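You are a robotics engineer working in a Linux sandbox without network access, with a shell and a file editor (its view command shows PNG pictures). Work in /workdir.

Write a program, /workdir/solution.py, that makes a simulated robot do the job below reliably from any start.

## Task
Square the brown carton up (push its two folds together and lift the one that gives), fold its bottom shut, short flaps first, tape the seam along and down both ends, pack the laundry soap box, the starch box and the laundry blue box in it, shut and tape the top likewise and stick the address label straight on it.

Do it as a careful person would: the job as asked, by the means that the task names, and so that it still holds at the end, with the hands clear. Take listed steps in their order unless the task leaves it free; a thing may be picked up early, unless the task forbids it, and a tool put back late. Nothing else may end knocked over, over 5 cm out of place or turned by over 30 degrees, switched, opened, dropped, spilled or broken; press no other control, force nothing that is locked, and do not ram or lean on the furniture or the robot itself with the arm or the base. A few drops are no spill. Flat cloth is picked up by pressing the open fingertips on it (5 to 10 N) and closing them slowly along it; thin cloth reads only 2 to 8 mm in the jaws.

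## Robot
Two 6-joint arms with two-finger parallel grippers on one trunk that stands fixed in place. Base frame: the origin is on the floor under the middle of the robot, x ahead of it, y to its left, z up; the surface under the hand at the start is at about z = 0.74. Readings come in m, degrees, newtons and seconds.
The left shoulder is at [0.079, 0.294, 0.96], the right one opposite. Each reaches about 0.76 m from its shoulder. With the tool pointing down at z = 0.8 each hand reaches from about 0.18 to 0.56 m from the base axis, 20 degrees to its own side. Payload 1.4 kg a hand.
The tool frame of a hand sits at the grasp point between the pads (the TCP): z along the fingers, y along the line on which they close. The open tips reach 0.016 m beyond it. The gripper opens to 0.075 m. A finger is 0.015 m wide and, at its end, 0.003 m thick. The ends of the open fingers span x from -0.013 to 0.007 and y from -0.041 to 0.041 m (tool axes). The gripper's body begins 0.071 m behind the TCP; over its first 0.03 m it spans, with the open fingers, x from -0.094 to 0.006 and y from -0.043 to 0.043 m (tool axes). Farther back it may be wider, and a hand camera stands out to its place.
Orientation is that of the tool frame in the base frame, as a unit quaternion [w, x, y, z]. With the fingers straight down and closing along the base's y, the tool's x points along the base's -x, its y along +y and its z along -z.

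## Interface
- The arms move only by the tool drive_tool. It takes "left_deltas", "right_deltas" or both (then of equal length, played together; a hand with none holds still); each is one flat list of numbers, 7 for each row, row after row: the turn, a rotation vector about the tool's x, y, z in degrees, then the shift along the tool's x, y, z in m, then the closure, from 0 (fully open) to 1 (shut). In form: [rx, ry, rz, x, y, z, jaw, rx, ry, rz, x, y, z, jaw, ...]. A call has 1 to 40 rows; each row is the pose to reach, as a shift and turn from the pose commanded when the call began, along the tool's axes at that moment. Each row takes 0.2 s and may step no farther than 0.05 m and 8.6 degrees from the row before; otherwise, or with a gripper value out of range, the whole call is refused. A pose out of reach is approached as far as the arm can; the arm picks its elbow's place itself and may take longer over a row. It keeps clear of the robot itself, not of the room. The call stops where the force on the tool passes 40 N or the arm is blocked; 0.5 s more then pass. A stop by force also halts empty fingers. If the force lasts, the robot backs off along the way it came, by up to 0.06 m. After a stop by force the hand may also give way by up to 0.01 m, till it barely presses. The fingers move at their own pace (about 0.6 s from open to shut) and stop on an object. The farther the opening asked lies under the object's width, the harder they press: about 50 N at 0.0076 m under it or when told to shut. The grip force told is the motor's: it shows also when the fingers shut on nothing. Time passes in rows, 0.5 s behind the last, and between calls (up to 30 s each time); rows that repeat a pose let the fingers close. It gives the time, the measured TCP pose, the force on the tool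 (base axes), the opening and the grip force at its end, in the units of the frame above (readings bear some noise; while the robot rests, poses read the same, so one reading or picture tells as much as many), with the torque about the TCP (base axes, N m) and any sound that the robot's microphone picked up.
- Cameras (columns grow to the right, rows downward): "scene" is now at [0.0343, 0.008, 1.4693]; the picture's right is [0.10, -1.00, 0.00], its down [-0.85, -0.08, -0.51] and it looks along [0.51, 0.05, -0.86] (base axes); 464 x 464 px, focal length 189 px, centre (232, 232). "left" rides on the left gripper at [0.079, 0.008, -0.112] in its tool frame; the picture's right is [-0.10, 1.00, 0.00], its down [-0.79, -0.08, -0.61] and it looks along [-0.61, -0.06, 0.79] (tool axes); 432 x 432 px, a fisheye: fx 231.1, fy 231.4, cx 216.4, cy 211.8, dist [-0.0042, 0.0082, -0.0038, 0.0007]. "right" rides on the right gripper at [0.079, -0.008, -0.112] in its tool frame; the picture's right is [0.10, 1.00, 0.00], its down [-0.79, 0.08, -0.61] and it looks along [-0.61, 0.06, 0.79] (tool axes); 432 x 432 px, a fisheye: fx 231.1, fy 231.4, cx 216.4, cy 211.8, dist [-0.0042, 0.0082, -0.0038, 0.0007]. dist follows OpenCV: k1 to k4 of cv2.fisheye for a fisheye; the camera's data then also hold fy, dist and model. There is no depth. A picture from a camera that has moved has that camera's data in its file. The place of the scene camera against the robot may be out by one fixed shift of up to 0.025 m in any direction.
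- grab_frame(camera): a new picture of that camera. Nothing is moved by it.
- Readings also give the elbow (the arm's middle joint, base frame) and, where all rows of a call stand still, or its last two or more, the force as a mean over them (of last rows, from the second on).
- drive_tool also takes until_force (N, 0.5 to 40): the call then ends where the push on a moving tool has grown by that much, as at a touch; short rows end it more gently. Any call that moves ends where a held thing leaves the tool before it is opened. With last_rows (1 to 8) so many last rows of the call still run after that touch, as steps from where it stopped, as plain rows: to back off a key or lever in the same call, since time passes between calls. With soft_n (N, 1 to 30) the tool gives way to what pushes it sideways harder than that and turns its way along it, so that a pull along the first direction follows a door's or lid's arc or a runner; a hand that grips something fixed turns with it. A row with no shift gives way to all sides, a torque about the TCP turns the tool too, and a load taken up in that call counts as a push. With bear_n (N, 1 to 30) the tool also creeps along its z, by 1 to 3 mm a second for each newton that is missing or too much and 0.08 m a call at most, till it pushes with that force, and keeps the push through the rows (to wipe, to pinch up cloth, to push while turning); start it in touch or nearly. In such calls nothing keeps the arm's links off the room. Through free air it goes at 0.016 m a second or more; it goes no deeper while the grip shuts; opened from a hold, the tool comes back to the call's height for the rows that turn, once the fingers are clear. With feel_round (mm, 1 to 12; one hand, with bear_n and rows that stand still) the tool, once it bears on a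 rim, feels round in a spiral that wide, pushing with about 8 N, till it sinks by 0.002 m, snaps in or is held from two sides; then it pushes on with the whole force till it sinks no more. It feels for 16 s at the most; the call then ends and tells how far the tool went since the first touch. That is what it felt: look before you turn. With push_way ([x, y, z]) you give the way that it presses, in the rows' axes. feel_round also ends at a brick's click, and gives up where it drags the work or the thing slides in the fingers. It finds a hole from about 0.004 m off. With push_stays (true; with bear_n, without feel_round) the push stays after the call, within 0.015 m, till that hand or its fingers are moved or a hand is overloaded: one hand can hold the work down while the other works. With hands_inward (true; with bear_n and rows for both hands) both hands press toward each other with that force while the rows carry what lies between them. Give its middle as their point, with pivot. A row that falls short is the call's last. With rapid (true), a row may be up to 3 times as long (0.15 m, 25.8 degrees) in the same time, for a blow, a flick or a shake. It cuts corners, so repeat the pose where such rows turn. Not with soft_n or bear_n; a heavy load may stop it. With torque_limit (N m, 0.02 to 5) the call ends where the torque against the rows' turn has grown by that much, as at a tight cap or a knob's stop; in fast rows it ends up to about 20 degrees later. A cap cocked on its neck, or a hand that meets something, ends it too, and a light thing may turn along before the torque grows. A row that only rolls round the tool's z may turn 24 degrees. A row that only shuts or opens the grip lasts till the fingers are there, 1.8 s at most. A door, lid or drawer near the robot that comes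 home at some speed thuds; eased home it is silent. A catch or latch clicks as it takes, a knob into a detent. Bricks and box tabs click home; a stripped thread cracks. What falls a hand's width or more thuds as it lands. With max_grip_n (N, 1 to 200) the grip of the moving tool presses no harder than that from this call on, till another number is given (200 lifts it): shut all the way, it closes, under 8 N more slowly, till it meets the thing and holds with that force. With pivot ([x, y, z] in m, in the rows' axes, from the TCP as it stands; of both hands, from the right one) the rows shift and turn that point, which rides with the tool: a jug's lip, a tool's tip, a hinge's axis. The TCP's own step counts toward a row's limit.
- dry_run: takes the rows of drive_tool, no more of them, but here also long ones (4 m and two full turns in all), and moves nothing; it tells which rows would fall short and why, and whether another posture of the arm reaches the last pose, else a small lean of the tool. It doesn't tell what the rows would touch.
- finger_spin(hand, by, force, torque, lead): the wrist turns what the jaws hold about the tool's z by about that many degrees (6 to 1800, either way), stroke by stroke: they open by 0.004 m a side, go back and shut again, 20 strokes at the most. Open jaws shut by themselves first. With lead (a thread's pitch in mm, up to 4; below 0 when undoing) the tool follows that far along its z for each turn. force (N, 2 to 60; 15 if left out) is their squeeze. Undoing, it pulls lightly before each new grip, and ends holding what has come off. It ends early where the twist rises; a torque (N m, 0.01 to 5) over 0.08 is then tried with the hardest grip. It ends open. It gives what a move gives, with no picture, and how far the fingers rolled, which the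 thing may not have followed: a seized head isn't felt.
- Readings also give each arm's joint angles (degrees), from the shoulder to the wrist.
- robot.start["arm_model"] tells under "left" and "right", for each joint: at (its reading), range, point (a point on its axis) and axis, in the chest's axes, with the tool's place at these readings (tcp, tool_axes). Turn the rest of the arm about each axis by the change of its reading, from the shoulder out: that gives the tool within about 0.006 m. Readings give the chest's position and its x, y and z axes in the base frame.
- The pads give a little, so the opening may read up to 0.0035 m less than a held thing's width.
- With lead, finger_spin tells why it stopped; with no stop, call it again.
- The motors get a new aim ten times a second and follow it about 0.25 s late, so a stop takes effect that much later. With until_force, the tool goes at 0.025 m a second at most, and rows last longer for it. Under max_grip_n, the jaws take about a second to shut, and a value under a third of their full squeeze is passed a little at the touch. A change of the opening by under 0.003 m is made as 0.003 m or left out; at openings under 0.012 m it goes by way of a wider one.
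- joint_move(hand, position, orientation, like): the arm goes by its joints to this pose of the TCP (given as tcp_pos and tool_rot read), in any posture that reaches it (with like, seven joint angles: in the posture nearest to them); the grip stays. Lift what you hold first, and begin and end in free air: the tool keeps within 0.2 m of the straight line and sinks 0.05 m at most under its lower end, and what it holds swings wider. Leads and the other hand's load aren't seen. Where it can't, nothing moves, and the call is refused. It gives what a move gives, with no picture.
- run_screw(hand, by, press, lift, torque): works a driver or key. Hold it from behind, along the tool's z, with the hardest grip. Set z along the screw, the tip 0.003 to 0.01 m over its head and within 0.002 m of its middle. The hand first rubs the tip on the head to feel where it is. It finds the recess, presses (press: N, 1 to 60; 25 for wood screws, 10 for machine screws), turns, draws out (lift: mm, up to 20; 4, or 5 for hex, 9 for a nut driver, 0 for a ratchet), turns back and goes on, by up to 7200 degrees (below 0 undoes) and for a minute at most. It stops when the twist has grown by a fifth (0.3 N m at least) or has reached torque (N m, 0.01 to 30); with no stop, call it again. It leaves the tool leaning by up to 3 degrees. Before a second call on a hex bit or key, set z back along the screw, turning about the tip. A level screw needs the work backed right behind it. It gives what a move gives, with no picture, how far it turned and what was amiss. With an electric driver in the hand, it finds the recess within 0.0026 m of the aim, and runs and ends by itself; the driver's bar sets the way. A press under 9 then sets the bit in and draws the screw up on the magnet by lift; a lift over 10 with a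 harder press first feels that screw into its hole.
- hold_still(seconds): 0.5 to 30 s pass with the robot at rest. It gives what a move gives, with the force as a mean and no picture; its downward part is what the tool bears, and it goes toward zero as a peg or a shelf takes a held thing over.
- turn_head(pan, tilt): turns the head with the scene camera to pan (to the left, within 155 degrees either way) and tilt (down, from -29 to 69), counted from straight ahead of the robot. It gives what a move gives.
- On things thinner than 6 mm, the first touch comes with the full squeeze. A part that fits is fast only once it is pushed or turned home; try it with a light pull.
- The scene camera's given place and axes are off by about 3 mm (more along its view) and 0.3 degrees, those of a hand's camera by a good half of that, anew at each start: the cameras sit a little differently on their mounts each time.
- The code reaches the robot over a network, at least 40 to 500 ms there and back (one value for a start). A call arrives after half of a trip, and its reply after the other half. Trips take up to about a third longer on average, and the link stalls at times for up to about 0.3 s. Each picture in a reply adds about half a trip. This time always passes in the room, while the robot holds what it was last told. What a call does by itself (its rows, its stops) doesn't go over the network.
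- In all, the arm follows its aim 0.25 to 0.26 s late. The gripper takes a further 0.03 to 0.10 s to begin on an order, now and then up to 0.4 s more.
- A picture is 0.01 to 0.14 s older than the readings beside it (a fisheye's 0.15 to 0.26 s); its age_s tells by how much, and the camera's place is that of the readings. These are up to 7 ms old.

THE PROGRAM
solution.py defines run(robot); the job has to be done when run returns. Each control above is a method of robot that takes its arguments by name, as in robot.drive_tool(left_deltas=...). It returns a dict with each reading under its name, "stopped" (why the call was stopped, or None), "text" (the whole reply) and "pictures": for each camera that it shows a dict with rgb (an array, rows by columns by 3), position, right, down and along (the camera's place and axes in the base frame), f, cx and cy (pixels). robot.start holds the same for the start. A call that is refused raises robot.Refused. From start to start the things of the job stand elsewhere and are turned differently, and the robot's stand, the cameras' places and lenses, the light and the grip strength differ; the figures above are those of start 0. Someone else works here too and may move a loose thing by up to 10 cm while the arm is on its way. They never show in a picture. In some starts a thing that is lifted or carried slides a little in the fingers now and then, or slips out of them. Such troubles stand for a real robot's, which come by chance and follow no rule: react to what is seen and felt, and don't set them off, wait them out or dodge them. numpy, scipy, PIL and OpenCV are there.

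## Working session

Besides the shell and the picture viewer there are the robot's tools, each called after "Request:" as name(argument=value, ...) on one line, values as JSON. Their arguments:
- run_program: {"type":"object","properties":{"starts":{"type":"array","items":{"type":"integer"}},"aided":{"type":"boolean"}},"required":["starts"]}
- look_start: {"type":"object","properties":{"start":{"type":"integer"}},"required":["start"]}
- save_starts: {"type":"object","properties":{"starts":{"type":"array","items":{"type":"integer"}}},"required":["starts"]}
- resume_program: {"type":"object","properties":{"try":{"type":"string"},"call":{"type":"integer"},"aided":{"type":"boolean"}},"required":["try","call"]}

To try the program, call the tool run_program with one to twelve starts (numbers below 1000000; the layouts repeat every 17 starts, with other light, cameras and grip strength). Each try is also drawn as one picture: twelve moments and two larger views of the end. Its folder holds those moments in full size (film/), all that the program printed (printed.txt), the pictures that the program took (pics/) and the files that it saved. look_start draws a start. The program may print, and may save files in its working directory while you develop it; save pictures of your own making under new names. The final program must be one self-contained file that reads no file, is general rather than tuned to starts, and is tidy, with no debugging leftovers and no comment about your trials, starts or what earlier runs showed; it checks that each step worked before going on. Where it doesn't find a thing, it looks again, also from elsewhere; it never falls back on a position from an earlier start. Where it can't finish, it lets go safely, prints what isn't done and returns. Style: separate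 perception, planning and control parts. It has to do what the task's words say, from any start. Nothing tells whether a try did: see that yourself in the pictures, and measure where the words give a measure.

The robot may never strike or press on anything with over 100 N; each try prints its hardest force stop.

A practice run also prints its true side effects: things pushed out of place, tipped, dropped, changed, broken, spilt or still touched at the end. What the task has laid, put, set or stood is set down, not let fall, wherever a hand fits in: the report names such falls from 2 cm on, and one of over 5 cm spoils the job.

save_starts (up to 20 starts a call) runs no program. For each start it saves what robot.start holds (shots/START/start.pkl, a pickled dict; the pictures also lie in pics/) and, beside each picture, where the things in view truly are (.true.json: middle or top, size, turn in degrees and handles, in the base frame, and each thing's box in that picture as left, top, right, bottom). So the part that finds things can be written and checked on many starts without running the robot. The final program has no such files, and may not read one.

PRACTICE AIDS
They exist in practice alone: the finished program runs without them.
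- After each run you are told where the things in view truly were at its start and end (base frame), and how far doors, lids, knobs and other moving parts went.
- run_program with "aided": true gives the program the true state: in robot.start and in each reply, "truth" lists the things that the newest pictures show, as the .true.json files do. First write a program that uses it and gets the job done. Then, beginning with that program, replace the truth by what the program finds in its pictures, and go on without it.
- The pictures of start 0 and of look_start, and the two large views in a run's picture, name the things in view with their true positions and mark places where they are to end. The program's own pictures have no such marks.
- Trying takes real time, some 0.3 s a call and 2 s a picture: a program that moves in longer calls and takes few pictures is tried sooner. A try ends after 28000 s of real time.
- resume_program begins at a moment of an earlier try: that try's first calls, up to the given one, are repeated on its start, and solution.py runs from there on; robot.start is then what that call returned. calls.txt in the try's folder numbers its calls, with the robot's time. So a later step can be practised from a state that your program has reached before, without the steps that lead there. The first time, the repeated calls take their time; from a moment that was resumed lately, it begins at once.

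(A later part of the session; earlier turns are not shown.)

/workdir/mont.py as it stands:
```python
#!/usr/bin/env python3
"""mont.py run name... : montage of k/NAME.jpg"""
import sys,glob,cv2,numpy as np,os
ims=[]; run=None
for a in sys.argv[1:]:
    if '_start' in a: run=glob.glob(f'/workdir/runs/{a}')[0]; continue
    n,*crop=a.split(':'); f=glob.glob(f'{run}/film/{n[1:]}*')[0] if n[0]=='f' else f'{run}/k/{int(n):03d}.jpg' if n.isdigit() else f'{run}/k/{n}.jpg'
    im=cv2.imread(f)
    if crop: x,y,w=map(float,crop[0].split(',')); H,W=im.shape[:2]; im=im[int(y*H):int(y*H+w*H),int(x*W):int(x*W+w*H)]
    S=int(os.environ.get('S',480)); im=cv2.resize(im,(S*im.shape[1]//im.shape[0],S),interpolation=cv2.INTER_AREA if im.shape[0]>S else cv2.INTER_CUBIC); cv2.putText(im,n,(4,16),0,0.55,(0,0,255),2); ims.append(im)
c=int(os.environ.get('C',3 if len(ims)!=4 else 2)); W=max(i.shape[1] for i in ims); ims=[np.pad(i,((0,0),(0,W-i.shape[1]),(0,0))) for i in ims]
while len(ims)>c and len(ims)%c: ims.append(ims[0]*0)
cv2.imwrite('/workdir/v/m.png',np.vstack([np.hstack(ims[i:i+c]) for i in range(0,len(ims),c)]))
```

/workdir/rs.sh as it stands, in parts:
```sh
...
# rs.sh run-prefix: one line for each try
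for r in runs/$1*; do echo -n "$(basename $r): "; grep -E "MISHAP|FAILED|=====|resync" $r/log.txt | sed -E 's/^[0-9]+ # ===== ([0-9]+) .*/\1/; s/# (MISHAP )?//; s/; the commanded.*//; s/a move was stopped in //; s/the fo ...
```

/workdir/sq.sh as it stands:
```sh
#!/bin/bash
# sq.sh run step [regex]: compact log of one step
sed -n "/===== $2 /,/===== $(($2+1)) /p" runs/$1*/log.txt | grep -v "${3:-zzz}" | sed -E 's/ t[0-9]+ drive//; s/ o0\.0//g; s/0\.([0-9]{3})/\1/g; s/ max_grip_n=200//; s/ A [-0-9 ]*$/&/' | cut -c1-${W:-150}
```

```bash
cd /workdir; cat lib/52_moves.py lib/54_places.py
```

```text
# ============================================================================
# Planning: the moves of the job. A plan gives poses from what is known when it is called.
# ============================================================================


def tip_on(point, R):
    """The pose with axes R whose shut fingertips stand on the level of `point`."""
    return tool_at(point + (0.007 * abs(R[2, 0]) + 0.003 * abs(R[2, 1])) * Z, R, TIP)


TIP_CORNERS = TIP + np.array(list(product((-0.007, 0.007), (-0.003, 0.003), (0.0,))))


def plan_squaring(scene, last):
    """A corner of a fingertip on each fold of the flat carton; as it opens, the carton is moved to where there is room.

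    Returns each hand's choice, whose plan gives the pose and the fold's place for an angle, and the carton's shift.
    """
    carton, start = scene.carton, max(scene.carton.square, FLAT)

    def finger(arm, along, shift, fore, lean, turn, high_lean):
        def axes(outward, turn):
            return rot(Y, turn) @ rot(Z, -arm.side * outward) @ rot(X, -fore) @ frame(-Y, -Z)

        def foremost(R):
            corners = TIP_CORNERS @ R.T
            index = np.argmin(arm.side * corners[:, 0])
            return TIP_CORNERS[index], corners[index, 1] - corners[:, 1].min()

        def at(angle, out=0.0, up=0.0):
            moved, R = carton.pose * Pose(shift * ramp(angle, max(30, start), 88)), axes(np.interp(angle, (12, 75), (lean, high_lean)), turn)
            corner, height = foremost(R)
            fold = vec(LENGTH / 2, height - CARD, along) if arm.side > 0 else vec(-LENGTH / 2 - WIDTH * cos(angle), WIDTH * sin(angle), along)
            point = moved(fold + vec(arm.side * out, up - WIDTH / 2, 0))
            return tool_at(point, moved.R @ R, corner), point

        if max(foremost(axes(lean, turn + error))[1] for error in (-7, 7)) > 0.0055:
            return None, ()
        if opened.gap(carried((carton.pose * Pose(shift)).inv() * at(90)[0], SHUT_HAND[-CAMERA:])) < 0.01:
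            return None, ()
        keys = ((start, 0.012), (start, 0.012, 0.04), (max(start, 45),), (90,), (90, 0.03, 0.03) if arm.side > 0 else (last,))
        return at, (at(*key)[0] for key in keys)

    def place_cost(shift):
        shape, pose = Carton(), carton.pose * Pose(shift)
        shape.values[SQUARE] = last
        crowded = lack(others.gap(cover(shape.blocks(pose))), 0.025)
        return 25 * crowded + 15 * norm(shift) + 12 * lack(pose(-0.12 * Z)[0] - 0.22, 0.1) + 25 * (not on_table(scene, pose.p[None], 0.04))

    others, table = Room.of(scene, None, (carton, scene.table)), Room([scene.table])
    opened = Room(scene.imagine(Pose(), {}).carton.blocks())
    shifts = [vec(-slide, 0, ahead) for slide in np.arange(0, 0.14, 0.03) for ahead in np.arange(-0.03, 0.13, 0.03)]
    shifts = sorted(((place_cost(shift), shift) for shift in shifts), key=lambda item: item[0])
    best = (2 * NO_CHOICE.cost, NO_CHOICE, NO_CHOICE)
    for (cost_a, shift), (cost_b, along) in product(shifts[:10], around(0, 0.03, 1, 1.5)):
        cost, choices = cost_a + cost_b, []
        for arm in scene.arms:
            if cost < best[0]:
                choices.append(choose(arm, partial(finger, arm, along, shift), others, table, best=NO_CHOICE._replace(cost=best[0] - cost),
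                                      fore=ranked(0.7, 15, 0, 30, 45) + [(2, -15)], turn=ranked(0.0, 0, 15, -15) + [(1.5, 30), (1.5, -30)],
                                      lean=ranked(1.0, 38, 30, 46) + [(5.0, 22)],
                                      high_lean=ranked(1.0, 35, 45, 55, 65) if arm.side > 0 else ranked(1.0, 35, 25, 45)))
                cost += choices[-1].cost
        if cost < best[0] and all(choice.plan for choice in choices):
            best = (cost, *choices, shift)
    return need(best[1], "reach the left fold"), need(best[2], "reach the right fold"), best[3]


def standing(place, yaw, end):
    """The carton's pose on the table with that end up; with its bottom up it stands on the top flaps."""
    return Pose((*place[:2], TABLE_Z + HEIGHT / 2 + (FLAP if end == BOTTOM else CARD / 2)), frame(end * Z, heading(yaw)))


def swept_cost(scene, poses):
    room = Room.of(scene, None, (scene.carton, scene.table))
    return 25 * lack(room.gap(np.vstack([cover(scene.carton.blocks(pose)) for pose in poses])), 0.02)


def pinch(skew, camera, along, height):
    """The tool in a flap's frame as it pinches the flap: from the free edge at `skew` 0, from an end at 90."""
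    return tool_at(vec(along, 0, height), rot(Y, skew) @ frame(-Z, camera * X), vec(0, 0, 0.012))


def upper_wall(carton):
    return max(range(4), key=lambda wall: (carton.pose * carton.wall(wall)[0]).p[2])


Turn = namedtuple("Turn", "entry poses goal")


def plan_turn(scene, end, goal):
    """One hand pinches the upper flap of the lying carton and stands the carton up at `goal`, or half a turn from it."""
    carton, wall = scene.carton, upper_wall(scene.carton)
    start, axis = carton.pose, cross(end * carton.pose.z, Z)
    times, others = np.linspace(0, 1, 11), Room(carton.blocks_but(end, wall))

    def build(way, camera, skew, bend, ease):
        grip = pinch(skew, camera, 0, 0.03)
        hanging = min(0.7 * bend + 14, 0) - 6   # the flap's angle as the carton hangs from it
        poses = [pose * carton.flap(end, wall, angle) * grip for pose, angle in zip(way[1:], np.interp(times, (0, ease), (bend, hanging)))]

        def entry(depth):
            """The open hand with its tips so far in from the flap's edge, and the pinch."""
            held = carton.pose * carton.flap(end, wall, bend) * grip
            flap = carton.pose * carton.flap(end, wall, carton.angle(end, wall))
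            return tool_at(flap(vec(0, 0, FLAP - depth)), held.R, TIP), held

        if others.gap(carried(entry(0.04)[0], OPEN_HAND)) < 0.004:
            return None, ()
        return Turn(entry, poses + [way[-1] * carton.flap(end, wall, hanging) * grip], way[-1]), [entry(-0.02)[0], *poses[::2], poses[-1]]

    best = NO_CHOICE
    for flip, wait, lift in product((0, 180), (0.0, 0.3, 0.6), (0.025, 0.05)):
        yaw = wrap(yaw_of(goal.x) + flip - yaw_of(rot(axis, 90) @ start.x))
        if abs(yaw) < 130:
            turns = [rot(Z, yaw * ramp(t, wait, 1)) @ rot(axis, 90 * ramp(t, 0, 0.8)) @ start.R for t in times]
            way = [start] + [carton.resting(start.p + t * (goal.p - start.p), R, lift * ramp(t, 0, 0.2)) for t, R in zip(times, turns)]
            way.append(goal.turned(rot(Z, flip)))
            cost = swept_cost(scene, way[2:]) + 30 * lift
            for arm in scene.arms:
                best = choose(arm, build, Room.of(scene, arm, (carton, *scene.arms)), best=best, way=[(cost, way)], camera=ranked(0, 1, -1),
                              skew=around(0, 12, 4, 1.0), bend=ranked(1.0, -25, -35, -15, -45, -5), ease=ranked(0.2, 0.5, 0.9))
    return need(best, "stand the carton up")


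def crease_moment(wall, angle):
    return (0.55 if wall in SHORT_WALLS else 0.8) * math.radians(0.384 * angle + 4.7)


FINGER_BACK = unit((-0.045, 0, -0.05))
STROKE = (0, 10, 20, 30, 41, 52, 62, 72, 80, 90, 100, 110, 118, 126, 134)   # far past shut, since the crease springs back
HALF_SHUT = 44   # a long flap at this angle keeps the short ones down


def plan_stroke(scene, end, wall):
    """The sloping back of the shut fingers rides a short flap down. The plan gives the pose and the load for an angle."""
    carton = scene.carton

    def build(side, along, roll):
        def at(angle):
            hinge, flap = carton.pose * carton.hinge(end, wall), carton.pose * carton.flap(end, wall, angle)
            tilt = np.interp(angle, (0, 50, 70, 80, 100, 122), (27, 37, 40, 38, 28, 20))
            lap = 0.024 * (angle <= 42 + tilt)
            point = flap(vec(along, -CARD / 2, FLAP - 0.024 + lap))
            force = 1.0 + crease_moment(wall, max(angle, 12)) / max(hinge.inv()(point)[1], 0.017)
            R = rot(hinge.y, side) @ pointing(yaw_of(hinge.y), -tilt, roll)
            return tool_at(point, R, TIP - 0.008 * X + lap * FINGER_BACK), (-force * Z, point)

        return at, (at(angle)[0] for angle in (70, 0, 50, STROKE[-1]))

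    best = NO_CHOICE
    for arm in scene.arms[::-1]:
        best = choose(arm, build, Room.of(scene, arm, (carton, *scene.arms)), Room(carton.blocks_but(end, *SHORT_WALLS)), best=best,
                      side=around(0, 8, 3, 0.7), along=around(0, 0.01, 2, 0.8), roll=around(0, 15, 2, 0.7))
    return need(best, "fold a short flap")


def plan_flap_pinch(scene, end, wall, blocks):
    """The left hand pinches a long flap at its near end, to fold it nearly shut. The plan gives the pose for an angle."""
    carton = scene.carton
    near = -np.sign((carton.pose * carton.hinge(end, wall)).x @ seam_of(carton, end).x)

    def build(skew, last):
        def at(angle):
            return carton.pose * carton.flap(end, wall, angle) * pinch(near * skew, near, near * 0.074, 0.056)

        start = at(carton.angle(end, wall))
        return at, (at(last), at(HALF_SHUT), start, start.backed(0.05))

    room = Room.of(scene, scene.left, (carton, scene.right))
    return need(choose(scene.left, build, room, Room(blocks), hand_balls(CARD), skew=around(60, 6, 3, 0.4), last=ranked(1.5, 78, 74, 70)),
                "pinch a long flap")


def plan_holding(scene, end, wall, balls):
    """The right hand's open fingers hold both short flaps down next to the long flap `wall`. The plan takes the height."""
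    carton = scene.carton

    def build(lean, inset, turn):
        def at(height):
            hinge = carton.pose * carton.hinge(end, wall)
            return tool_at(hinge(vec(0, inset, height)), pointing(yaw_of(hinge.y) + turn, lean), TIP - 0.003 * X)

        return at, (at(0), at(0.09))

    room, near = Room.of(scene, scene.right, (carton, scene.left), balls), Room(carton.blocks_but(end, *SHORT_WALLS))
    return need(choose(scene.right, build, room, near, OPEN_HAND, lean=around(15, 5, 2, 1.0), inset=ranked(1.5, 0.04, 0.045, 0.035),
                       turn=around(0, 12, 1, 2.0)), "hold the short flaps")


def plan_press(scene, end, wall, balls):
    """The right hand's shut fingertips press a half shut long flap down. The plan gives pose and point for an angle."""
    carton = scene.carton

    def build(along, turn, lean):
        def at(angle, up=0.0):
            point = (carton.pose * carton.flap(end, wall, angle))(vec(0, -CARD / 2, 0.05)) + along * seam_of(carton, end).x + up * Z
            R = pointing(yaw_of(-(carton.pose * carton.hinge(end, wall)).y) + turn, lean)
            return tool_at(point, R, TIP + 0.007 * X), point

        return at, (at(90)[0], at(HALF_SHUT, 0.03)[0])

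    room = Room.of(scene, scene.right, (carton, scene.left), balls)
    return need(choose(scene.right, build, room, Room(carton.blocks_but(end, wall, *SHORT_WALLS)), along=around(0.025, 0.015, 1, 0.5),
                       turn=around(0, 12, 2, 0.5), lean=around(10, 6, 2, 0.5)), "press a long flap down")


def long_walls(carton):
    """The long wall on the left arm's side, then the other."""
    return sorted(LONG_WALLS, key=lambda wall: -(carton.pose * carton.wall(wall)[0]).p @ seam_of(carton, TOP).y)


def plan_long_flaps(scene, end):
    """The left hand's pinch on each long flap, the right hand's hold on the short flaps and its press on the first long one."""
    carton, (first, second) = scene.carton, long_walls(scene.carton)
    pinches = (plan_flap_pinch(scene, end, first, carton.blocks_but(end, first, *SHORT_WALLS)), plan_flap_pinch(scene, end, second, carton.blocks()[:4]))
    early = body_at(scene.left, [pinches[0].plan(0), pinches[0].plan(HALF_SHUT + 10)])
    late = body_at(scene.left, [pinches[1].plan(0), *(choice.plan(choice.values["last"]) for choice in pinches)])
    return *pinches, plan_holding(scene, end, second, early), plan_press(scene, end, first, late)


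def seam_of(carton, end):
    """A frame on the middle of the shut flaps, with x to the end that is far from the left arm and z up."""
    pose = carton.pose
    return Pose(pose(end * (HEIGHT + CARD) / 2 * Z), frame(Z, pose.x * np.sign(pose.x @ heading(-50))))


def plan_pincer(scene, end):
    """The left hand's fingers press both long flaps down at the near end. The plan gives pose, point and opening as they go from 0 to 1."""
    carton = scene.carton

    def build(tilt, along):
        def at(progress, up=0.0):
            seam = seam_of(carton, end)
            angles = [90 - (1 - progress) * (90 - min(carton.angle(end, wall), 60)) for wall in long_walls(carton)]
            spots = [(side * (FLAP + CARD / 2 * cos(angle) - 0.058 * sin(angle)), 0.058 * cos(angle) + CARD / 2 * (sin(angle) - 1))
                     for side, angle in zip((1, -1), angles)]
            point = seam(vec(along, *np.mean(spots, axis=0) + (0, up)))
            return tool_at(point, pointing(yaw_of(seam.x), tilt), TIP + 0.002 * X), point, min(spots[0][0] - spots[1][0], FULL_OPENING)

        return at, (at(1)[0], at(0, 0.03)[0])

    room = Room.of(scene, scene.left, (carton, scene.gun, scene.right), gun_sweep(scene, end, GUN_KEYS[:4]))
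    return need(choose(scene.left, build, room, hand=hand_balls(0.03), tilt=around(45, 7, 3, 0.5), along=ranked(1.0, -0.055, -0.065, -0.045)),
                "hold the seam")


def plan_touch(scene, arm, points, balls):
    """A pose in which the shut fingertips stand on one of the ranked points of the carton, with the arm clear of `balls`."""
    def build(point, azimuth, tilt):
        pose = tip_on(point, pointing(azimuth, tilt))
        return pose, (pose, pose.shifted(0.04 * Z))

    room = Room.of(scene, arm, (scene.carton, scene.gun, *scene.arms), balls)
    return need(choose(arm, build, room, point=points, azimuth=around(yaw_of(points[0][1] - arm.mount), 12, 5, 0.2),
                       tilt=ranked(0.7, 10, 25, 40, 50, 58, 65)), "press on the carton")


def plan_view(scene, arms, target, azimuth, elevation, distance):
    """A pose from which the camera of one of the arms sees a point from about that direction."""
    def build(arm, azimuth, elevation, distance, roll, aside):
        sight = -(cos(elevation) * heading(azimuth) + sin(elevation) * Z)
        camera = Pose(target - distance * sight, rot(sight, roll) @ frame(sight, heading(azimuth + 90)) @ rot(X, aside))
        pose = camera * scene.lens[arm].inv()
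        return pose, [pose]

    best = NO_CHOICE
    for arm in arms:
        best = choose(arm, partial(build, arm), Room.of(scene, arm, scene.arms), best=best, azimuth=around(azimuth, 20, 2, 1.0),
                      elevation=around(elevation, 12, 2, 1.0), distance=ranked(1.0, distance, distance + 0.04, distance + 0.08),
                      roll=around(0, 45, 4, 0.1), aside=ranked(0.3, -22, -32, -12))
    return need(best, "have a close look")


def gun_at(seam, x, z, lean):
    """The gun's pose with its roller at x, z of the seam's frame, leaning toward the near end."""
    return seam * tool_at(vec(x, 0, z), rot(Y, -lean) @ frame(-Y, -Z), ROLLER)


GUN_KEYS = ((0.135, -0.03, 14), (0.116, -0.045, 11), (0.1, 0.018, 13), (0.025, 0.012, 20), (-0.035, 0.012, 28),
            (-0.096, 0.012, 42), (-0.12, 0.005, 57), (-0.116, -0.055, 53), (-0.123, -0.06, 38))


def handle_grip(turn, tilt):
    """The tool in the gun's frame, tilted toward the nose; at `turn` 180 the camera rides on the nose's side."""
    return Pose((-0.055, HANDLE.pose.p[1], -0.002), pointing(0, tilt, turn))


TAPING_GRIP = handle_grip(180, 15)


def gun_sweep(scene, end, keys):
    """Balls over the right arm and the gun at these places along the seam."""
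    seam, load = seam_of(scene.carton, end), np.vstack([hand_balls(0.02), carried(TAPING_GRIP.inv(), scene.gun.balls())])
    return body_at(scene.right, [gun_at(seam, *key) * TAPING_GRIP for key in keys], load)


def plan_anchor(scene, end):
    """The left hand holds the carton down beside the tape while the gun goes down the near end."""
    seam = seam_of(scene.carton, end)
    points = [(cost, seam(vec(x, 0.054, 0))) for cost, x in ranked(1.0, -0.03, 0.0, -0.06, 0.03)]
    return plan_touch(scene, scene.left, points, gun_sweep(scene, end, GUN_KEYS[3:]))


HANGING = 60   # the angle at which the carton hangs from the two fingertips that lay it over


def plan_squeeze(scene):
    """A fingertip on each of two opposite walls lifts the carton till it hangs aslant, and rolls it down with its flaps to the robot.

    Returns the carton's way and each hand's choice, whose plan gives the hand's pose for a place in that way.
    """
    carton, start = scene.carton, scene.carton.pose
    best = (2 * NO_CHOICE.cost, None, [NO_CHOICE])
    for (axis, span, depth), (cost_a, yaw), (cost_b, slide) in product(((start.x, LENGTH, WIDTH), (start.y, WIDTH, LENGTH)), around(0, 20, 2, 0.7),
                                                                       ranked(1.0, 0.05, 0.02, 0.08, -0.01)):
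        left = axis * np.sign(axis[1])
        ahead = cross(left, Z)
        spot = start.p - 0.011 * Z + 0.045 * rot(left, -HANGING) @ Z
        edge = start.inv()(start.p + (depth / 2 + CARD) * ahead - (HEIGHT / 2 + FLAP) * Z)
        goal = carton.resting(start.p + slide * X, rot(Z, yaw) @ rot(left, 90) @ start.R)
        rolling = [goal.turned(rot(rot(Z, yaw) @ left, angle - 90), goal(edge)) for angle in np.linspace(HANGING, 90, 4)]
        lifting = [carton.resting(start.toward(rolling[0], t).p, rot(Z, yaw * t) @ rot(left, HANGING * t) @ start.R, 0.008) for t in np.linspace(0, 1, 5)]
        way = [start, *lifting, *rolling]
        cost, choices = cost_a + cost_b + swept_cost(scene, way), []
        for arm in scene.arms:
            def build(inward, dip, camera, outward=arm.side * left, ahead=ahead, spot=spot + arm.side * (span / 2 + CARD) * left, way=way):
                along = cos(dip) * ahead - sin(dip) * Z
                R = frame(cos(inward) * along - sin(inward) * outward, camera * cross(along, outward))

                def at(index, out=0.0):
                    turned = way[min(index, len(way) - 4)].R @ start.R.T
                    return tool_at((way[index] * start.inv())(spot + (out + 0.003 * cos(inward)) * outward), turned @ R, TIP)

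                return at, [at(0, 0.03), at(3), at(5), at(len(way) - 1), at(len(way) - 1, 0.03)]

            if cost < best[0]:
                choices.append(choose(arm, build, Room.of(scene, arm, (carton, *scene.arms)), inward=ranked(0.7, 50, 60, 40, 70, 32),
                                      dip=around(45, 15, 4, 0.3), camera=ranked(0, 1, -1)))
                cost += choices[-1].cost + NO_CHOICE.cost * (choices[-1].plan is None)
        if cost < best[0]:
            best = (cost, way, choices)
    return best[1], [need(choice, "lay the carton over") for choice in best[2]]


BOX_DEPTH, BOX_DROP = 0.012, 0.01
SLOTS = (vec(-0.04, 0.0), vec(0.047, 0.029), vec(0.047, -0.03))


def box_grip(box, turn, tilt):
    """The tool in a box's frame; with a tilt below 0 the camera is raised."""
    return tool_at((box.height - BOX_DEPTH) * Z, pointing(turn, tilt), TIP)


def box_width(box, turn):
    return box.parts()[0].size[1 if turn % 180 == 0 else 0]


Carry = namedtuple("Carry", "grip width above goal")


def plan_packing(scene, box, pose, arms):
    """Takes a box from `pose`, if that is given, to its place in the carton. `above` and `goal` give the box's poses."""
    carton, slot = scene.carton, SLOTS[scene.boxes.index(box)]
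    width = box_width(box, 0)

    def inside():
        return Pose(carton.pose.p, seam_of(carton, TOP).R)

    def build(turn, tilt, lean, splay, swing):
        grip, side = box_grip(box, turn, tilt), np.sign(slot[1]) or 1
        R = rot(X, side * lean) @ rot(Z, turn + 180 * (slot[0] > 0) + side * splay)
        level = 1.5 * CARD + BOX_DROP - HEIGHT / 2 + box.height * cos(lean) + width / 2 * abs(sin(lean))
        above = Pose((slot[0], slot[1] / 2, HEIGHT / 2 + FLAP + box.height + 0.02), rot(X, swing) @ R)
        plan = Carry(grip, width, lambda: inside() * above, lambda: inside() * Pose((*slot, level), R))
        taking = [pose * grip, (pose * grip).backed(0.07), pose.shifted(0.06 * Z) * grip] if pose else []
        if any(walls.gap(carried(key, OPEN_HAND)) < 0.015 for key in taking):
            return None, ()
        return plan, [plan.above().toward(plan.goal(), t) * grip for t in (0, 0.6, 1)] + taking

    best, walls = NO_CHOICE, Room(carton.blocks())
    for arm in arms:
        room, near = Room.of(scene, arm, (box, carton, scene.table, *scene.arms)), Room(carton.blocks() + [scene.table])
        best = choose(arm, build, room, near, hand_balls(width + 0.006), best, turn=ranked(0, 0, 180), tilt=around(-15, 4, 1, 0.3),
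                      lean=ranked(0.5, 8, 14, 3) if slot[1] else around(0, 7, 2, 0.7), splay=ranked(1.0, 5, 9) if slot[1] else [(0, 0)],
                      swing=around(0, 12, 1, 1.0))
    return best


def plan_handing_on(scene, box):
    """Takes a box to a free place from which it can be packed."""
    size, room = box.parts()[0].size, Room.of(scene, None, (box, scene.table))
    spots = [Pose((x, y, box.pose.p[2]), rot(Z, yaw)) for x in np.arange(0.24, 0.52, 0.03) for y in np.arange(-0.15, 0.2, 0.03)
             for yaw in range(0, 180, 30)]
    spots = [(10 * norm(spot.p[:2] - (0.36, 0.02)) + 20 * lack(room.gap(cover(box.hull(spot))), 0.05), spot) for spot in spots
             if on_table(scene, box.hull(spot)[0].corners(), 0.02)]
    best = NO_CHOICE
    for cost, spot in sorted(spots, key=lambda item: item[0])[:60]:
        if cost < best.cost:
            cost += plan_packing(scene, box, spot, scene.arms).cost

        def build(flip, turn, tilt, spot=spot):
            grip, goal = box_grip(box, turn, tilt), spot.turned(rot(Z, flip))
            plan = Carry(grip, box_width(box, turn), lambda: goal.shifted(0.06 * Z), lambda: goal)
            return plan, (box.pose * grip, box.pose.shifted(0.06 * Z) * grip, goal * grip, plan.above() * grip)

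        for arm in scene.arms:
            best = choose(arm, build, Room.of(scene, arm, (box, scene.table, *scene.arms)), Room([scene.table]), OPEN_HAND, best,
                          flip=[(cost, 0), (cost, 180)], turn=ranked(0, 0, 180) + [(3, 90), (3, 270)] * int(size[0] < 0.065),
                          tilt=ranked(0.5, 10, 20, 0, 30, -10, 40, 50))
    return need(best, f"take the {box.name}")


def on_table(scene, points, margin):
    return bool(np.all(np.abs(scene.table.pose.inv()(points)[:, :2]) < scene.table.size[:2] / 2 - margin))


def label_place(carton):
    """Where the label is to lie: square on the top, with the end that the hand holds toward the robot."""
    return seam_of(carton, TOP) * Pose((0, 0.025, 0.001), rot(Z, -90))


def plan_label(scene):
    """The left hand's pose in the label's frame: one with which it takes the label's free end and lays it on the carton."""
    source, place = scene.feeder.pose * LABEL.pose, label_place(scene.carton)

    def build(yaw, tilt, camera):
        R = frame(cos(tilt) * heading(90 + yaw) - sin(tilt) * Z, camera * heading(yaw))
        grip = tool_at(vec(np.clip(yaw / 30, -1, 1) * 0.022, 0.009 - LABEL.size[1] / 2, 0), R, vec(0, 0, 0.012))
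        keys = [source * grip, (source * grip).backed(0.04), place * grip, (place * grip).backed(0.04), (place * grip).shifted(0.07 * Z)]
        return grip, keys

    room = Room.of(scene, scene.left, (scene.feeder, scene.carton, scene.right))
    return need(choose(scene.left, build, room, hand=hand_balls(0.026), yaw=around(0, 15, 3, 1.5), tilt=ranked(2.0, 14, 19, 24, 29),
                       camera=ranked(0, 1, -1)), "take the label")


# ============================================================================
# Planning: where to work
# ============================================================================

WORK_PLACE, WORK_HEADING = vec(0.41, -0.15), -52


def plan_gun_move(scene, goal):
    """The grip, with the camera on the handle's side, by which the gun goes to one of the ranked poses `goal`."""
    def build(goal, tilt):
        grip = handle_grip(0, tilt)
        return (grip, goal), [(pose * grip).backed(back) for pose in (goal, scene.gun.pose) for back in (0, 0.07)]

    room = Room.of(scene, scene.right, (scene.gun, scene.table, scene.left))
    return need(choose(scene.right, build, room, hand=OPEN_HAND, goal=goal, tilt=ranked(0.5, 15, 25, 5, 35)), "move the tape gun")


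def gun_rests(scene):
    """Ranked poses, clear of the work, from which the gun can be taken with the taping grip."""
    room, rests = Room.of(scene, None, (scene.gun, scene.table)), []
    for x, y, yaw in product(np.arange(0.26, 0.58, 0.04), np.arange(-0.74, -0.44, 0.04), range(-180, 180, 15)):
        rest = Pose((x, y, TABLE_Z + scene.gun.height), rot(Z, yaw))
        margin = scene.right.margin(rest * TAPING_GRIP, (rest * TAPING_GRIP).backed(0.07))
        if margin > 5 and on_table(scene, scene.gun.hull(rest)[1].corners(), 0.04):
            balls = cover(scene.gun.hull(rest))
            apart = np.linalg.norm(balls[:, :2] - WORK_PLACE, axis=1).min()
            cost = 14 * lack(margin, 15) + 20 * lack(room.gap(balls), 0.09) + 20 * lack(apart - 0.25, 0.1)
            rests.append((cost + 5 * norm(rest.p - scene.gun.pose.p) + rest.gap(scene.gun.pose)[1] / 100, rest))
    return rests


def work_costs(scene, pose, end):
    """The costs of all that is done to that end of the carton at `pose`, one after the other."""
    done = {(BOTTOM, wall): 90 for wall in range(4) if end == TOP}
    opened = scene.imagine(pose, done)
    half_shut = scene.imagine(pose, {**done, **{(end, wall): 85 for wall in SHORT_WALLS}})
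    shut = scene.imagine(pose, {**done, **{(end, wall): 90 for wall in range(4)}})
    yield 14 * lack(scene.right.margin(*(gun_at(seam_of(shut.carton, end), *key) * TAPING_GRIP for key in GUN_KEYS)), 15)
    yield plan_pincer(shut, end).cost
    yield plan_anchor(shut, end).cost
    yield sum(choice.cost for choice in plan_long_flaps(half_shut, end))
    for wall in SHORT_WALLS:
        yield plan_stroke(opened, end, wall).cost
    if end == BOTTOM:
        yield sum(choice.cost for choice in plan_squeeze(shut)[1])
        return
    yield plan_label(shut).cost
    for box in scene.boxes:
        yield plan_packing(opened, box, None, [scene.right]).cost


def plan_work_place(scene, end, plan_getting_there):
    """The choice that `plan_getting_there` gives for the pose at which the work on that end goes best."""
    room, places = Room.of(scene, None, (scene.carton, scene.table)), []
    for dx, dy, turn in product((0, 0.03, -0.03, 0.06, -0.06, 0.09), (0, 0.04, -0.04, 0.08, -0.08, -0.12), (0, 8, -8, 16, -16)):
        pose = standing(WORK_PLACE + (dx, dy), WORK_HEADING + turn, end)
        if on_table(scene, Block(pose, (LENGTH, WIDTH, 0.1)).corners(), 0.015):
            apron = cover([Block(Pose((*pose.p[:2], TABLE_Z + 0.03), pose.R), (LENGTH, WIDTH, 0))])
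            places.append((25 * lack(room.gap(apron), 0.07) + 20 * math.hypot(dx, dy) + abs(turn) / 10, pose))
    best = Choice(2 * NO_CHOICE.cost, None, None, None)
    for count, (cost, pose) in enumerate(sorted(places, key=lambda place: place[0])):
        if best.cost < 24 + count:
            break
        try:
            for part in work_costs(scene, pose, end):
                cost += part
                if cost > best.cost:
                    break
            else:
                choice = plan_getting_there(scene, end, pose)
                best = min(best, choice._replace(cost=cost + choice.cost), key=lambda choice: choice.cost)
        except Failed:
            continue
    return need(best, "bring the carton to a place of work")
```

```bash
cd /workdir; W=190 ./sq.sh 086_start1 2 "look" | tail -n +2 | head -40; echo; W=170 ./sq.sh 086_start1 7 | awk '$1>=128 && $1<=160' | grep -v "look left\|resync"
```

```text
21 # plan_squaring left c23.3 fore=30 turn=30 lean=22 high_lean=55 right c0.0 fore=15 turn=0 lean=38 high_lean=35 (6s)
22 L23 L[615 -010 801 F -4 2 2] 
22 # resync left [ 0.3 -1.2  2.2 -1.5 -0.2  0.1]
24 R14 R[388 -342 794 F 1 0 2] sq2 B0,0,0,0 T0,0,0,0 @539 -122 742 y-122 t0
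26 L4 R4 L[595 -022 767 F 5 -3 -2] R[397 -345 763 F 0 0 1] 
29 L2 R2 L[598 -021 765 F 3 -1 -0] R[397 -344 751 F -2 1 2] 
30 L2 L[596 -020 761 F 8 -3 -1] 
31 L2 L[600 -022 768 F -5 3 1] 
32 L12 until_force=8 L[599 -022 757 F -0 0 2]  !! stopped in row 12 (left hand): the force on the tool changed by as much as was asked; the commanded pose now lies on the row's line, as far 
33 R11 until_force=8 R[397 -342 747 F -1 -1 1]  !! stopped in row 8 (right hand): the force on the tool changed by as much as was asked; the commanded pose now lies on the row's line, as far
34 L3 R3 L[599 -022 773 F 5 -2 0] R[398 -343 755 F 2 0 -3] 
35 L2 R2 L[591 -027 762 F 2 -1 1] R[400 -338 755 F -1 0 1] 
36 L2 R2 L[594 -027 762 F 1 -1 1] R[402 -339 754 F -0 1 1] 
37 L2 L[592 -027 760 F 2 -1 0] 
38 L4 R4 L[589 -034 757 F 4 1 4] R[408 -327 754 F -0 -4 -1] @541 -120 742 y-122 t0
38 # push (2, 4, 002) [-3. -1. -0.] [ 8.  3. -1.]
39 L7 R7 L[585 -039 756 F 10 11 7] R[410 -325 761 F -6 -12 -2] sq4
39 # push (5, 15.0, 002) [-10.  -1.  -1.] [10.  2. -0.]
40 L3 R3 L[584 -040 756 F 9 14 7] R[412 -324 774 F -10 -14 1] sq10 @542 -121 742 y-122 t0
40 # push (10, 18.0, 002) [-12.  -2.  -1.] [11.  3.  2.]
41 L10 R10 L[580 -049 757 F 0 8 -1] R[431 -314 847 F -3 -6 1] sq45 @535 -138 743 y-120 t1
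41 # push (45, 8.5, 002) [-1.  2. -6.] [13.  1.  4.]
42 L11 R11 L[563 -108 754 F 0 1 1] R[466 -298 890 F 1 -1 2] sq91 @517 -207 743 y-119 t1 !! stopped in row 10 (left hand): the force on the tool passed its limit at 40 N (the readings are fro
42 # MISHAP a move was stopped in row 10 (left hand): the force on the tool passed its limit at 40 N (the readings are from after the stop); the commanded pose is now the measured one
43 t86 hold_ seconds=1 @517 -207 743 y-119 t0
44 L26 L[114 521 1.002 F 0 3 -0] sq41 B0,0,0,1 @548 -135 742 y-123 t0
45 R12 R[107 -507 1.000 F 0 -1 0] 
47 t98 turn_ pan=-10 tilt=50 
49 t102 turn_ pan=-10 tilt=50 
49 # plan_view right c0.1 azimuth=180 elevation=60 distance=0.34 roll=45 aside=-22 (0s)
50 R25 R[413 -102 975 F -2 -2 0] 
52 R25 R[097 -510 1.001 F -0 1 0] 
52 # plan_squaring left c23.4 fore=45 turn=15 lean=22 high_lean=45 right c0.0 fore=15 turn=0 lean=38 high_lean=35 (6s)
53 L24 L[614 -024 805 F -0 -0 1] 
55 R11 R[415 -329 886 F 0 -0 1] 
57 L4 R4 L[611 -028 764 F -0 0 1] R[423 -327 838 F 2 -2 -0] 
58 R2 R[425 -329 839 F -0 -1 -0] 
59 L5 R5 L[599 -051 768 F 2 1 1] R[438 -309 841 F -3 -3 2] sq42 @550 -132 742 y-123 t0
59 # push (np.float64(41.00186439353943), 5) [-11.  13.   2.] [10.  2. -0.]
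60 L9 R9 L[573 -097 767 F 0 3 2] R[465 -271 890 F -3 -1 1] sq94 @516 -188 742 y-123 t0

128 R3 R[445 -609 761 F -2 2 1 o50.2] 
129 R1 R[447 -610 761 F -3 2 0 o21.7] 
130 R6 R[448 -614 820 F -1 1 -6 o21.7] 
131 look right gun 75/0.62 [12 -3 4] A 87 88 33 86 52 0 0 0 0
131 # plan_pincer left c1.0 tilt=59 along=-055 (0s)
132 L10 L[397 -176 999 F -4 4 -1 o75.1] 
134 L2 L[398 -174 987 F 1 0 2 o75.1] 
135 L2 L[398 -174 983 F -1 2 -0 o75.1] 
136 L27 L[403 -170 907 F -2 1 24 o29.6] sq87 B90,90,90,90 @503 -189 859 y118 t90
138 R31 R[466 -600 969 F 0 -0 0] B89,78,89,80 T0,0,0,2 !! heard: thud | stopped in row 4 (right hand): the held thing left the tool; the commanded pose is now the measure
138 # MISHAP a move was stopped in row 4 (right hand): the held thing left the tool; the commanded pose is now the measured one
139 t340 hold_ seconds=1 B89,80,89,81
140 L1 L[412 -183 932 F 1 -2 6 o44.7] B90,80,89,82
141 L10 until_force=20 L[402 -162 1.039 F 1 -2 -1 o44.7] B89,51,89,53 @500 -186 859 y118 t90
142 L23 L[153 468 805 F 0 0 1 o44.7] 
143 R12 R[105 -508 1.001 F 2 -2 0] 
144 look scene carton 62/0.83 [13 -1 1] A 87 90 90 90 90 0 0 0 0
145 L6 L[089 503 1.002 F -0 0 -1 o44.7] 
146 t362 turn_ pan=-10 tilt=50 
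147 look scene carton 62/0.82 [13 -1 1] A 87 90 90 90 90 0 0 0 0
148 t364 turn_ pan=-40 tilt=52 
149 look scene carton 63/0.80 [12 -3 1] A 87 90 90 90 90 0 0 0 0
150 t368 turn_ pan=25 tilt=52 
151 look scene carton 62/0.81 [13 -4 1] A 87 90 90 90 89 0 0 0 0
152 t370 turn_ pan=-10 tilt=66 
153 look scene carton 63/0.79 [13 -4 1] A 87 90 90 90 89 0 0 0 0
154 t373 turn_ pan=-10 tilt=50 
154 # plan_view left c0.4 azimuth=180 elevation=75 distance=0.42 roll=-45 aside=-22 (0s)
155 L25 L[316 072 1.011 F -1 3 -1] T0,0,0,1
156 # plan_view right c1.2 azimuth=160 elevation=60 distance=0.24 roll=90 aside=-22 (0s)
157 L25 L[101 500 973 F -0 2 0] 
158 R17 R[548 -685 866 F -1 -0 0] 
159 look right gun 174/0.31 [7 -12 3] carton 19/0.93 [13 -4 1] A 87 90 90 90 89 0 0 0 0
159 # MISHAP can't make out how the tape gun lies
160 t394 hold_ seconds=1 
```

```bash
cd /workdir; S=420 ./mont.py 086_start1 159 147:0.55,0.3,0.4 149:0.35,0.25,0.4; cat lib/45_scene.py | sed -n '43,175p'
```

```text
    def lay(self, thing, way, pose):
        thing.lying(way)
        self.put(thing, pose, 0.012)
        if thing is self.carton:
            self.expect(SQUARE, thing.square, 0.5 if thing.taped else min(thing.square / 4, 9))

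    def hold(self, thing, arm):
        thing.rest = thing.pose
        thing.put(thing.pose, arm)
        self.belief.renew(thing, GRIPPED)

    def expect(self, slot, angle, doubt):
        """Tells what an angle of the carton should now be."""
        self.carton.values[slot] = angle
        self.belief.renew(self.carton, [doubt], slot)

    def reshape(self, angle, doubt):
        """Tells that the carton is now opened by that angle, with its middle where it was."""
        carton, middle = self.carton, self.carton.middle()
        self.expect(SQUARE, angle, doubt)
        self.put(carton, carton.pose.shifted(middle - carton.middle()), 0.003)

    def bodies(self):
        return np.vstack([arm.body() for arm in self.arms])

    def camera(self, view, arm):
        return arm.pose * self.lens[arm] if arm else self.mount.true(view.given)

    def learn(self, view, arm, things):
        return self.belief.update(view, arm or self.mount, partial(self.camera, view, arm), things, self.bodies)

    def absorb(self, view, arm=None):
        """Learns from a view of the scene camera or of an arm's camera, but not from things that are not where they should be.

        Returns for each thing how much of its rim is in view and the share of it that was found.
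        """
        if arm:
            arm.reading = view.given * self.lens[arm].inv()
        for moved in (other for other in self.arms if other is arm or self.held_by(other)):
            shift, turn = moved.reading.gap(self.seen_from[moved])
            self.seen_from[moved] = moved.reading
            self.belief.loosen(moved, moved.DRIFT * min(1.5, 0.4 + shift / 0.15 + turn / 40))
        before, seen = self.belief.snapshot(), self.learn(view, arm, self.things())
        strays = {thing for thing, (count, share) in seen.items() if count >= 15 and share < 0.3}
        if strays:
            self.belief.restore(before)
            if len(strays) < len(seen):
                seen.update(self.learn(view, arm, [thing for thing in seen if thing not in strays]))
        return defaultdict(lambda: (0, 0.0), seen)

    def pick(self, view, arm, thing, guesses):
        """Acts on that one of the guesses about a thing which a view bears out best."""
        def support(guess):
            before = self.belief.snapshot()
            guess()
            count, _ = self.learn(view, arm, self.things())[thing]
            self.belief.restore(before)
            if count == 0:
                return -math.inf
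            own = view.outline.owner == view.outline.things.index(thing)
            return np.sum(view.matched[own] - 0.5)

        max(guesses, key=support)()
        self.learn(view, arm, self.things())

    def imagine(self, pose, angles):
        """The same scene with a squared carton at `pose` whose flaps {(end, wall): angle} are folded."""
        scene, carton = copy.copy(self), Carton()
        carton.put(pose)
        carton.found, carton.values[SQUARE] = True, 90
        for flap, angle in angles.items():
            carton.values[carton.slot(*flap)] = angle
        scene.carton, scene.marks = carton, {carton if thing is self.carton else thing: colour for thing, colour in self.marks.items()}
        return scene

    def discover(self, view, arm, wanted, fallen):
        """Searches a view for the table and the wanted things, which may have fallen; returns those that it doesn't show."""
        view.pose = self.camera(view, arm)
        self.table = self.table or find_table(view)
        if self.table is None:
            return wanted
        pixels = np.moveaxis(np.mgrid[:view.rgb.shape[0]:4, :view.rgb.shape[1]:4][::-1], 0, -1) + 1.5
        behind = view.hidden(view.on_level(pixels, TABLE_Z).reshape(-1, 3), self.bodies()).reshape(pixels.shape[:2])
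        behind = np.kron(behind, np.ones((4, 4), bool))[:view.rgb.shape[0], :view.rgb.shape[1]]
        for thing in wanted:
            thing.found = False
        for thing in (thing for thing in self.marks if thing in wanted):
            taken = paint(view, [block for other in self.things() for block in other.blocks() if thing is not self.carton]) >= 0
            covered, finds = behind | ndimage.binary_dilation(taken, iterations=2), []
            for way in range(thing.WAYS if fallen else 1):
                thing.put(thing.lying(way))
                score, pose = search(view, thing, self.marks[thing], self.table, covered)
                finds += [(score * 0.99 ** way, way, pose)] if pose else []
            self.guesses[thing] = [find[1:] for find in sorted(finds, key=lambda find: -find[0])[:6]]
            if finds:
                self.lay(thing, *self.guesses[thing][0])
        seen = self.absorb(view, arm)
        for thing in wanted:
            thing.found = thing.found and seen[thing][1] > 0.3
        return [thing for thing in wanted if not thing.found]

    def reconsider(self, view, arm, thing):
        """Makes out from a close view how a thing lies that has been searched for, and how the carton is folded."""
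        if self.guesses[thing]:
            self.pick(view, arm, thing, [partial(self.lay, thing, *guess) for guess in self.guesses[thing]])
        else:
            self.belief.loosen(thing, RESTING * 0.008)
            self.absorb(view, arm)
        end = self.carton.upper_end()
        if thing is self.carton and end and end not in thing.taped:
            for wall in LONG_WALLS + SHORT_WALLS:
                under = wall in SHORT_WALLS and max(thing.angle(end, other) for other in LONG_WALLS) > 25
                self.pick(view, arm, thing, [partial(self.expect, thing.slot(end, wall), angle, 9) for angle in (80, 60, 40, 20, 0)[:1 if under else None]])
        return self.absorb(view, arm)[thing]

    def note_contents(self, view, arm):
        """Notes which boxes a view into the open carton shows inside of it."""
        self.absorb(view, arm)
        corners = Block(self.carton.pose, (LENGTH, WIDTH, HEIGHT)).corners()
        mouth = np.zeros(view.rgb.shape[:2], np.uint8)
        cv2.fillConvexPoly(mouth, cv2.convexHull(np.int32(view.project(corners[CORNERS[:, 2] > 0]))), 1)
        pixel_area = (norm(view.pose.p - self.carton.pose.p) / view.focal[0]) ** 2
        for box in self.boxes:
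            area = np.sum((view.shares[box.colour] > 0.5) * mouth) * pixel_area
            SPY.say('inside', box.name, round(area * 1e6))  # DEV
            if area > 0.00015 and not box.found:
                box.packed = True
```

View /workdir/v/m.png

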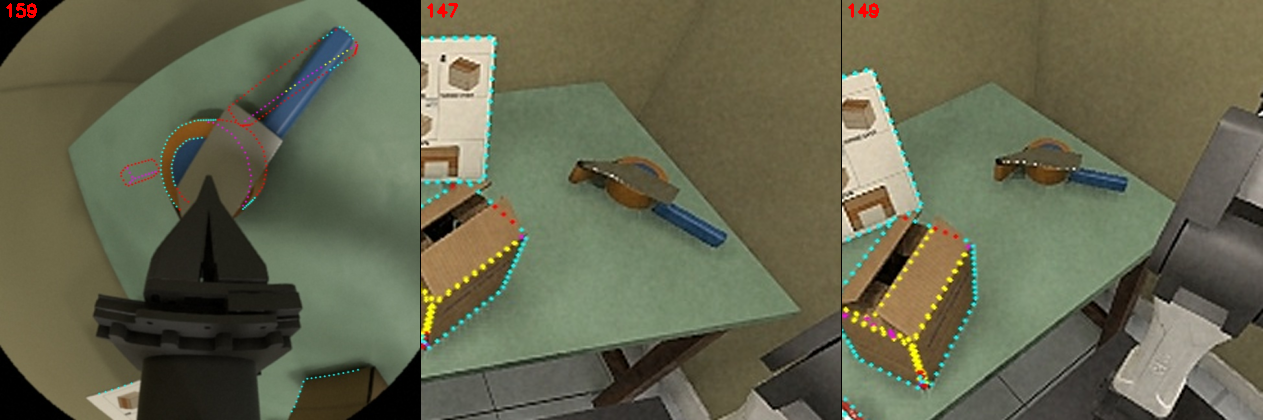

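```bash
cd /workdir; grep -a "!!\|MISHAP\|=====" runs/086_start5/log.txt | grep -v "row's line\|rip$" | sed -E 's/ drive//; s/0\.([0-9]{3})/\1/g; s/; the commanded.*//' | cut -c1-200 | sed -n '8,45p'; echo; grep -a "left the tool" runs/0[6-8]*/log.txt | grep -v MISHAP | cut -c1-150
```

```text
106 # ===== 7 tape the bottom real 319
164 t295 R3 R[306 061 1.089 F 1 -9 3 o22.0]  !! right hand out of reach, approached as far as the arm can: row 2 (row 2: the arm would meet the other arm; short by 0.01 m and 3.0 degrees) | the right 
166 t297 R4 R[305 062 1.089 F -0 -8 4 o22.0]  !! right hand out of reach, approached as far as the arm can: row 1 (row 1: the arm would meet the other arm; short by 006 m and 2.0 degrees) | the right 
167 t298 R3 R[305 062 1.089 F 1 -7 4 o22.0]  !! right hand out of reach, approached as far as the arm can: row 1 (row 1: the arm would meet the other arm; short by 012 m and 4.0 degrees) | the right f
169 t299 R5 R[305 063 1.089 F 1 -7 3 o22.0]  !! right hand out of reach, approached as far as the arm can: row 1 (row 1: the arm would meet the other arm; short by 008 m and 3.0 degrees) | the right f
170 t300 R4 R[305 063 1.089 F 0 -7 5 o22.0]  !! right hand out of reach, approached as far as the arm can: row 1 (row 1: the arm would meet the other arm; short by 015 m and 6.0 degrees) | the right f
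172 t301 R8 R[304 067 1.089 F 0 -13 3 o22.0]  !! right hand out of reach, approached as far as the arm can: row 1 (row 1: the arm would meet the other arm; short by 003 m and 1.0 degrees) | the right 
173 t302 R7 R[304 067 1.089 F 1 -12 3 o22.0]  !! right hand out of reach, approached as far as the arm can: row 1 (row 1: the arm would meet the other arm; short by 0.01 m and 3.0 degrees) | the right
175 t303 R9 R[304 067 1.089 F 1 -11 4 o22.0]  !! right hand out of reach, approached as far as the arm can: row 1 (row 1: the arm would meet the other arm; short by 008 m and 2.0 degrees) | the right 
176 t304 R8 R[304 067 1.089 F 0 -11 3 o22.0]  !! right hand out of reach, approached as far as the arm can: row 1 (row 1: the arm would meet the other arm; short by 016 m and 4.0 degrees) | the right 
178 t305 R10 R[304 067 1.089 F -0 -11 4 o22.0]  !! right hand out of reach, approached as far as the arm can: row 1 (row 1: the arm would meet the other arm; short by 007 m and 2.0 degrees) | the righ
179 t306 R9 R[304 067 1.089 F 1 -11 4 o22.0]  !! right hand out of reach, approached as far as the arm can: row 1 (row 1: the arm would meet the other arm; short by 015 m and 4.0 degrees) | the right 
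181 t307 R10 R[304 067 1.089 F 1 -11 4 o22.0]  !! right hand out of reach, approached as far as the arm can: row 1 (row 1: the arm would meet the other arm; short by 007 m and 2.0 degrees) | the right
182 t308 R9 R[304 068 1.089 F 0 -11 5 o22.0]  !! right hand out of reach, approached as far as the arm can: row 1 (row 1: the arm would meet the other arm; short by 014 m and 5.0 degrees) | the right 
184 t310 R11 R[304 068 1.089 F 1 -12 4 o22.0]  !! right hand out of reach, approached as far as the arm can: row 1 (row 1: the arm would meet the other arm; short by 008 m and 2.0 degrees) | the right
185 t310 R10 R[304 068 1.089 F 0 -11 4 o22.0]  !! right hand out of reach, approached as far as the arm can: row 1 (row 1: the arm would meet the other arm; short by 015 m and 5.0 degrees) | the right
187 t312 R12 R[304 068 1.089 F 1 -10 4 o22.0]  !! right hand out of reach, approached as far as the arm can: row 1 (row 1: the arm would meet the other arm; short by 007 m and 2.0 degrees) | the right
188 t313 R11 R[304 068 1.089 F 1 -10 4 o22.0]  !! right hand out of reach, approached as far as the arm can: row 1 (row 1: the arm would meet the other arm; short by 016 m and 4.0 degrees) | the right
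190 t314 R13 R[304 068 1.089 F 1 -11 5 o22.0]  !! right hand out of reach, approached as far as the arm can: row 1 (row 1: the arm would meet the other arm; short by 008 m and 2.0 degrees) | the right
191 t315 R12 R[304 068 1.089 F 0 -11 4 o22.0]  !! right hand out of reach, approached as far as the arm can: row 1 (row 1: the arm would meet the other arm; short by 015 m and 3.0 degrees) | the right
193 t316 R12 R[304 068 1.089 F 0 -11 5 o22.0]  !! right hand out of reach, approached as far as the arm can: row 1 (row 1: the arm would meet the other arm; short by 008 m and 1.0 degrees) | the right
194 t317 R11 R[304 068 1.089 F 0 -10 4 o22.0]  !! right hand out of reach, approached as far as the arm can: row 1 (row 1: the arm would meet the other arm; short by 017 m and 3.0 degrees) | the right
196 t318 R11 R[304 068 1.089 F 0 -10 4 o22.0]  !! right hand out of reach, approached as far as the arm can: row 1 (row 1: the arm would meet the other arm; short by 008 m and 1.0 degrees) | the right
197 t319 R10 R[304 068 1.089 F 1 -10 4 o22.0]  !! right hand out of reach, approached as far as the arm can: row 1 (row 1: the arm would meet the other arm; short by 015 m and 2.0 degrees) | the right
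199 t320 R11 R[304 068 1.089 F 0 -10 4 o22.0]  !! right hand out of reach, approached as far as the arm can: row 1 (row 1: the arm would meet the other arm; short by 007 m and 1.0 degrees) | the right
200 t321 R10 R[304 068 1.089 F 2 -7 6 o22.0]  !! right hand out of reach, approached as far as the arm can: row 1 (row 1: the arm would meet the other arm; short by 013 m and 1.0 degrees) | the right 
202 t323 R11 R[304 068 1.089 F 1 -7 7 o22.0]  !! right hand out of reach, approached as far as the arm can: row 1 (row 1: the arm would meet the other arm; short by 008 m and 0.0 degrees) | the right 
203 t324 R10 R[304 068 1.089 F -0 -8 7 o22.0]  !! right hand out of reach, approached as far as the arm can: row 1 (row 1: the arm would meet the other arm; short by 015 m and 1.0 degrees) | the right
204 # MISHAP the tape has not been cut
205 t326 hold_ seconds=1  !! the right forearm leant on something, up to 18 N
206 t330 L21 L[120 530 993 F 1 1 0 o0.0] T0,2,0,1 !! the right forearm leant on something, up to 18 N
207 t338 R32 R[451 -654 828 F 0 1 -4 o21.7]  !! heard: rip, snap
228 # MISHAP the carton is not where it should be
253 # MISHAP the carton is not where it should be
347 t581 R4 R[298 059 1.032 F -1 7 -4 o21.7] T0,1,0,1 @367 -172 859 y-54 t90 !! heard: snap
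351 t598 R30 R[471 -642 897 F -0 1 -0 o0.0]  !! heard: thud | stopped in row 28 (right hand): the held thing left the tool
351 # MISHAP a move was stopped in row 28 (right hand): the held thing left the tool
367 # ===== 8 lay the carton over real 1046

runs/085_start0/log.txt:108 t226 drive R6 R[0.467 -0.616 0.833 F -2 2 -1 o0.0]  !! stopped in row 6 (right hand): the held thing left the tool; the co
runs/085_start0/log.txt:166 t335 drive L13 L[0.360 -0.055 0.969 F 1 -2 0 o27.6] sq90 B87,45,86,32 T1,6,0,1 @0.267 -0.073 0.859 y-72 t90 !! stopped in 
runs/086_start1/log.txt:138 t338 drive R31 R[0.466 -0.600 0.969 F 0 -0 0 o0.0] B89,78,89,80 T0,0,0,2 !! heard: thud | stopped in row 4 (right hand): t
runs/086_start5/log.txt:351 t598 drive R30 R[0.471 -0.642 0.897 F -0 1 -0 o0.0]  !! heard: thud | stopped in row 28 (right hand): the held thing left 
runs/086_start5/log.txt:424 t788 drive R5 R[0.333 0.025 0.838 F 0 1 0 o16.3]  !! stopped in row 5 (right hand): the held thing left the tool; the comm
```

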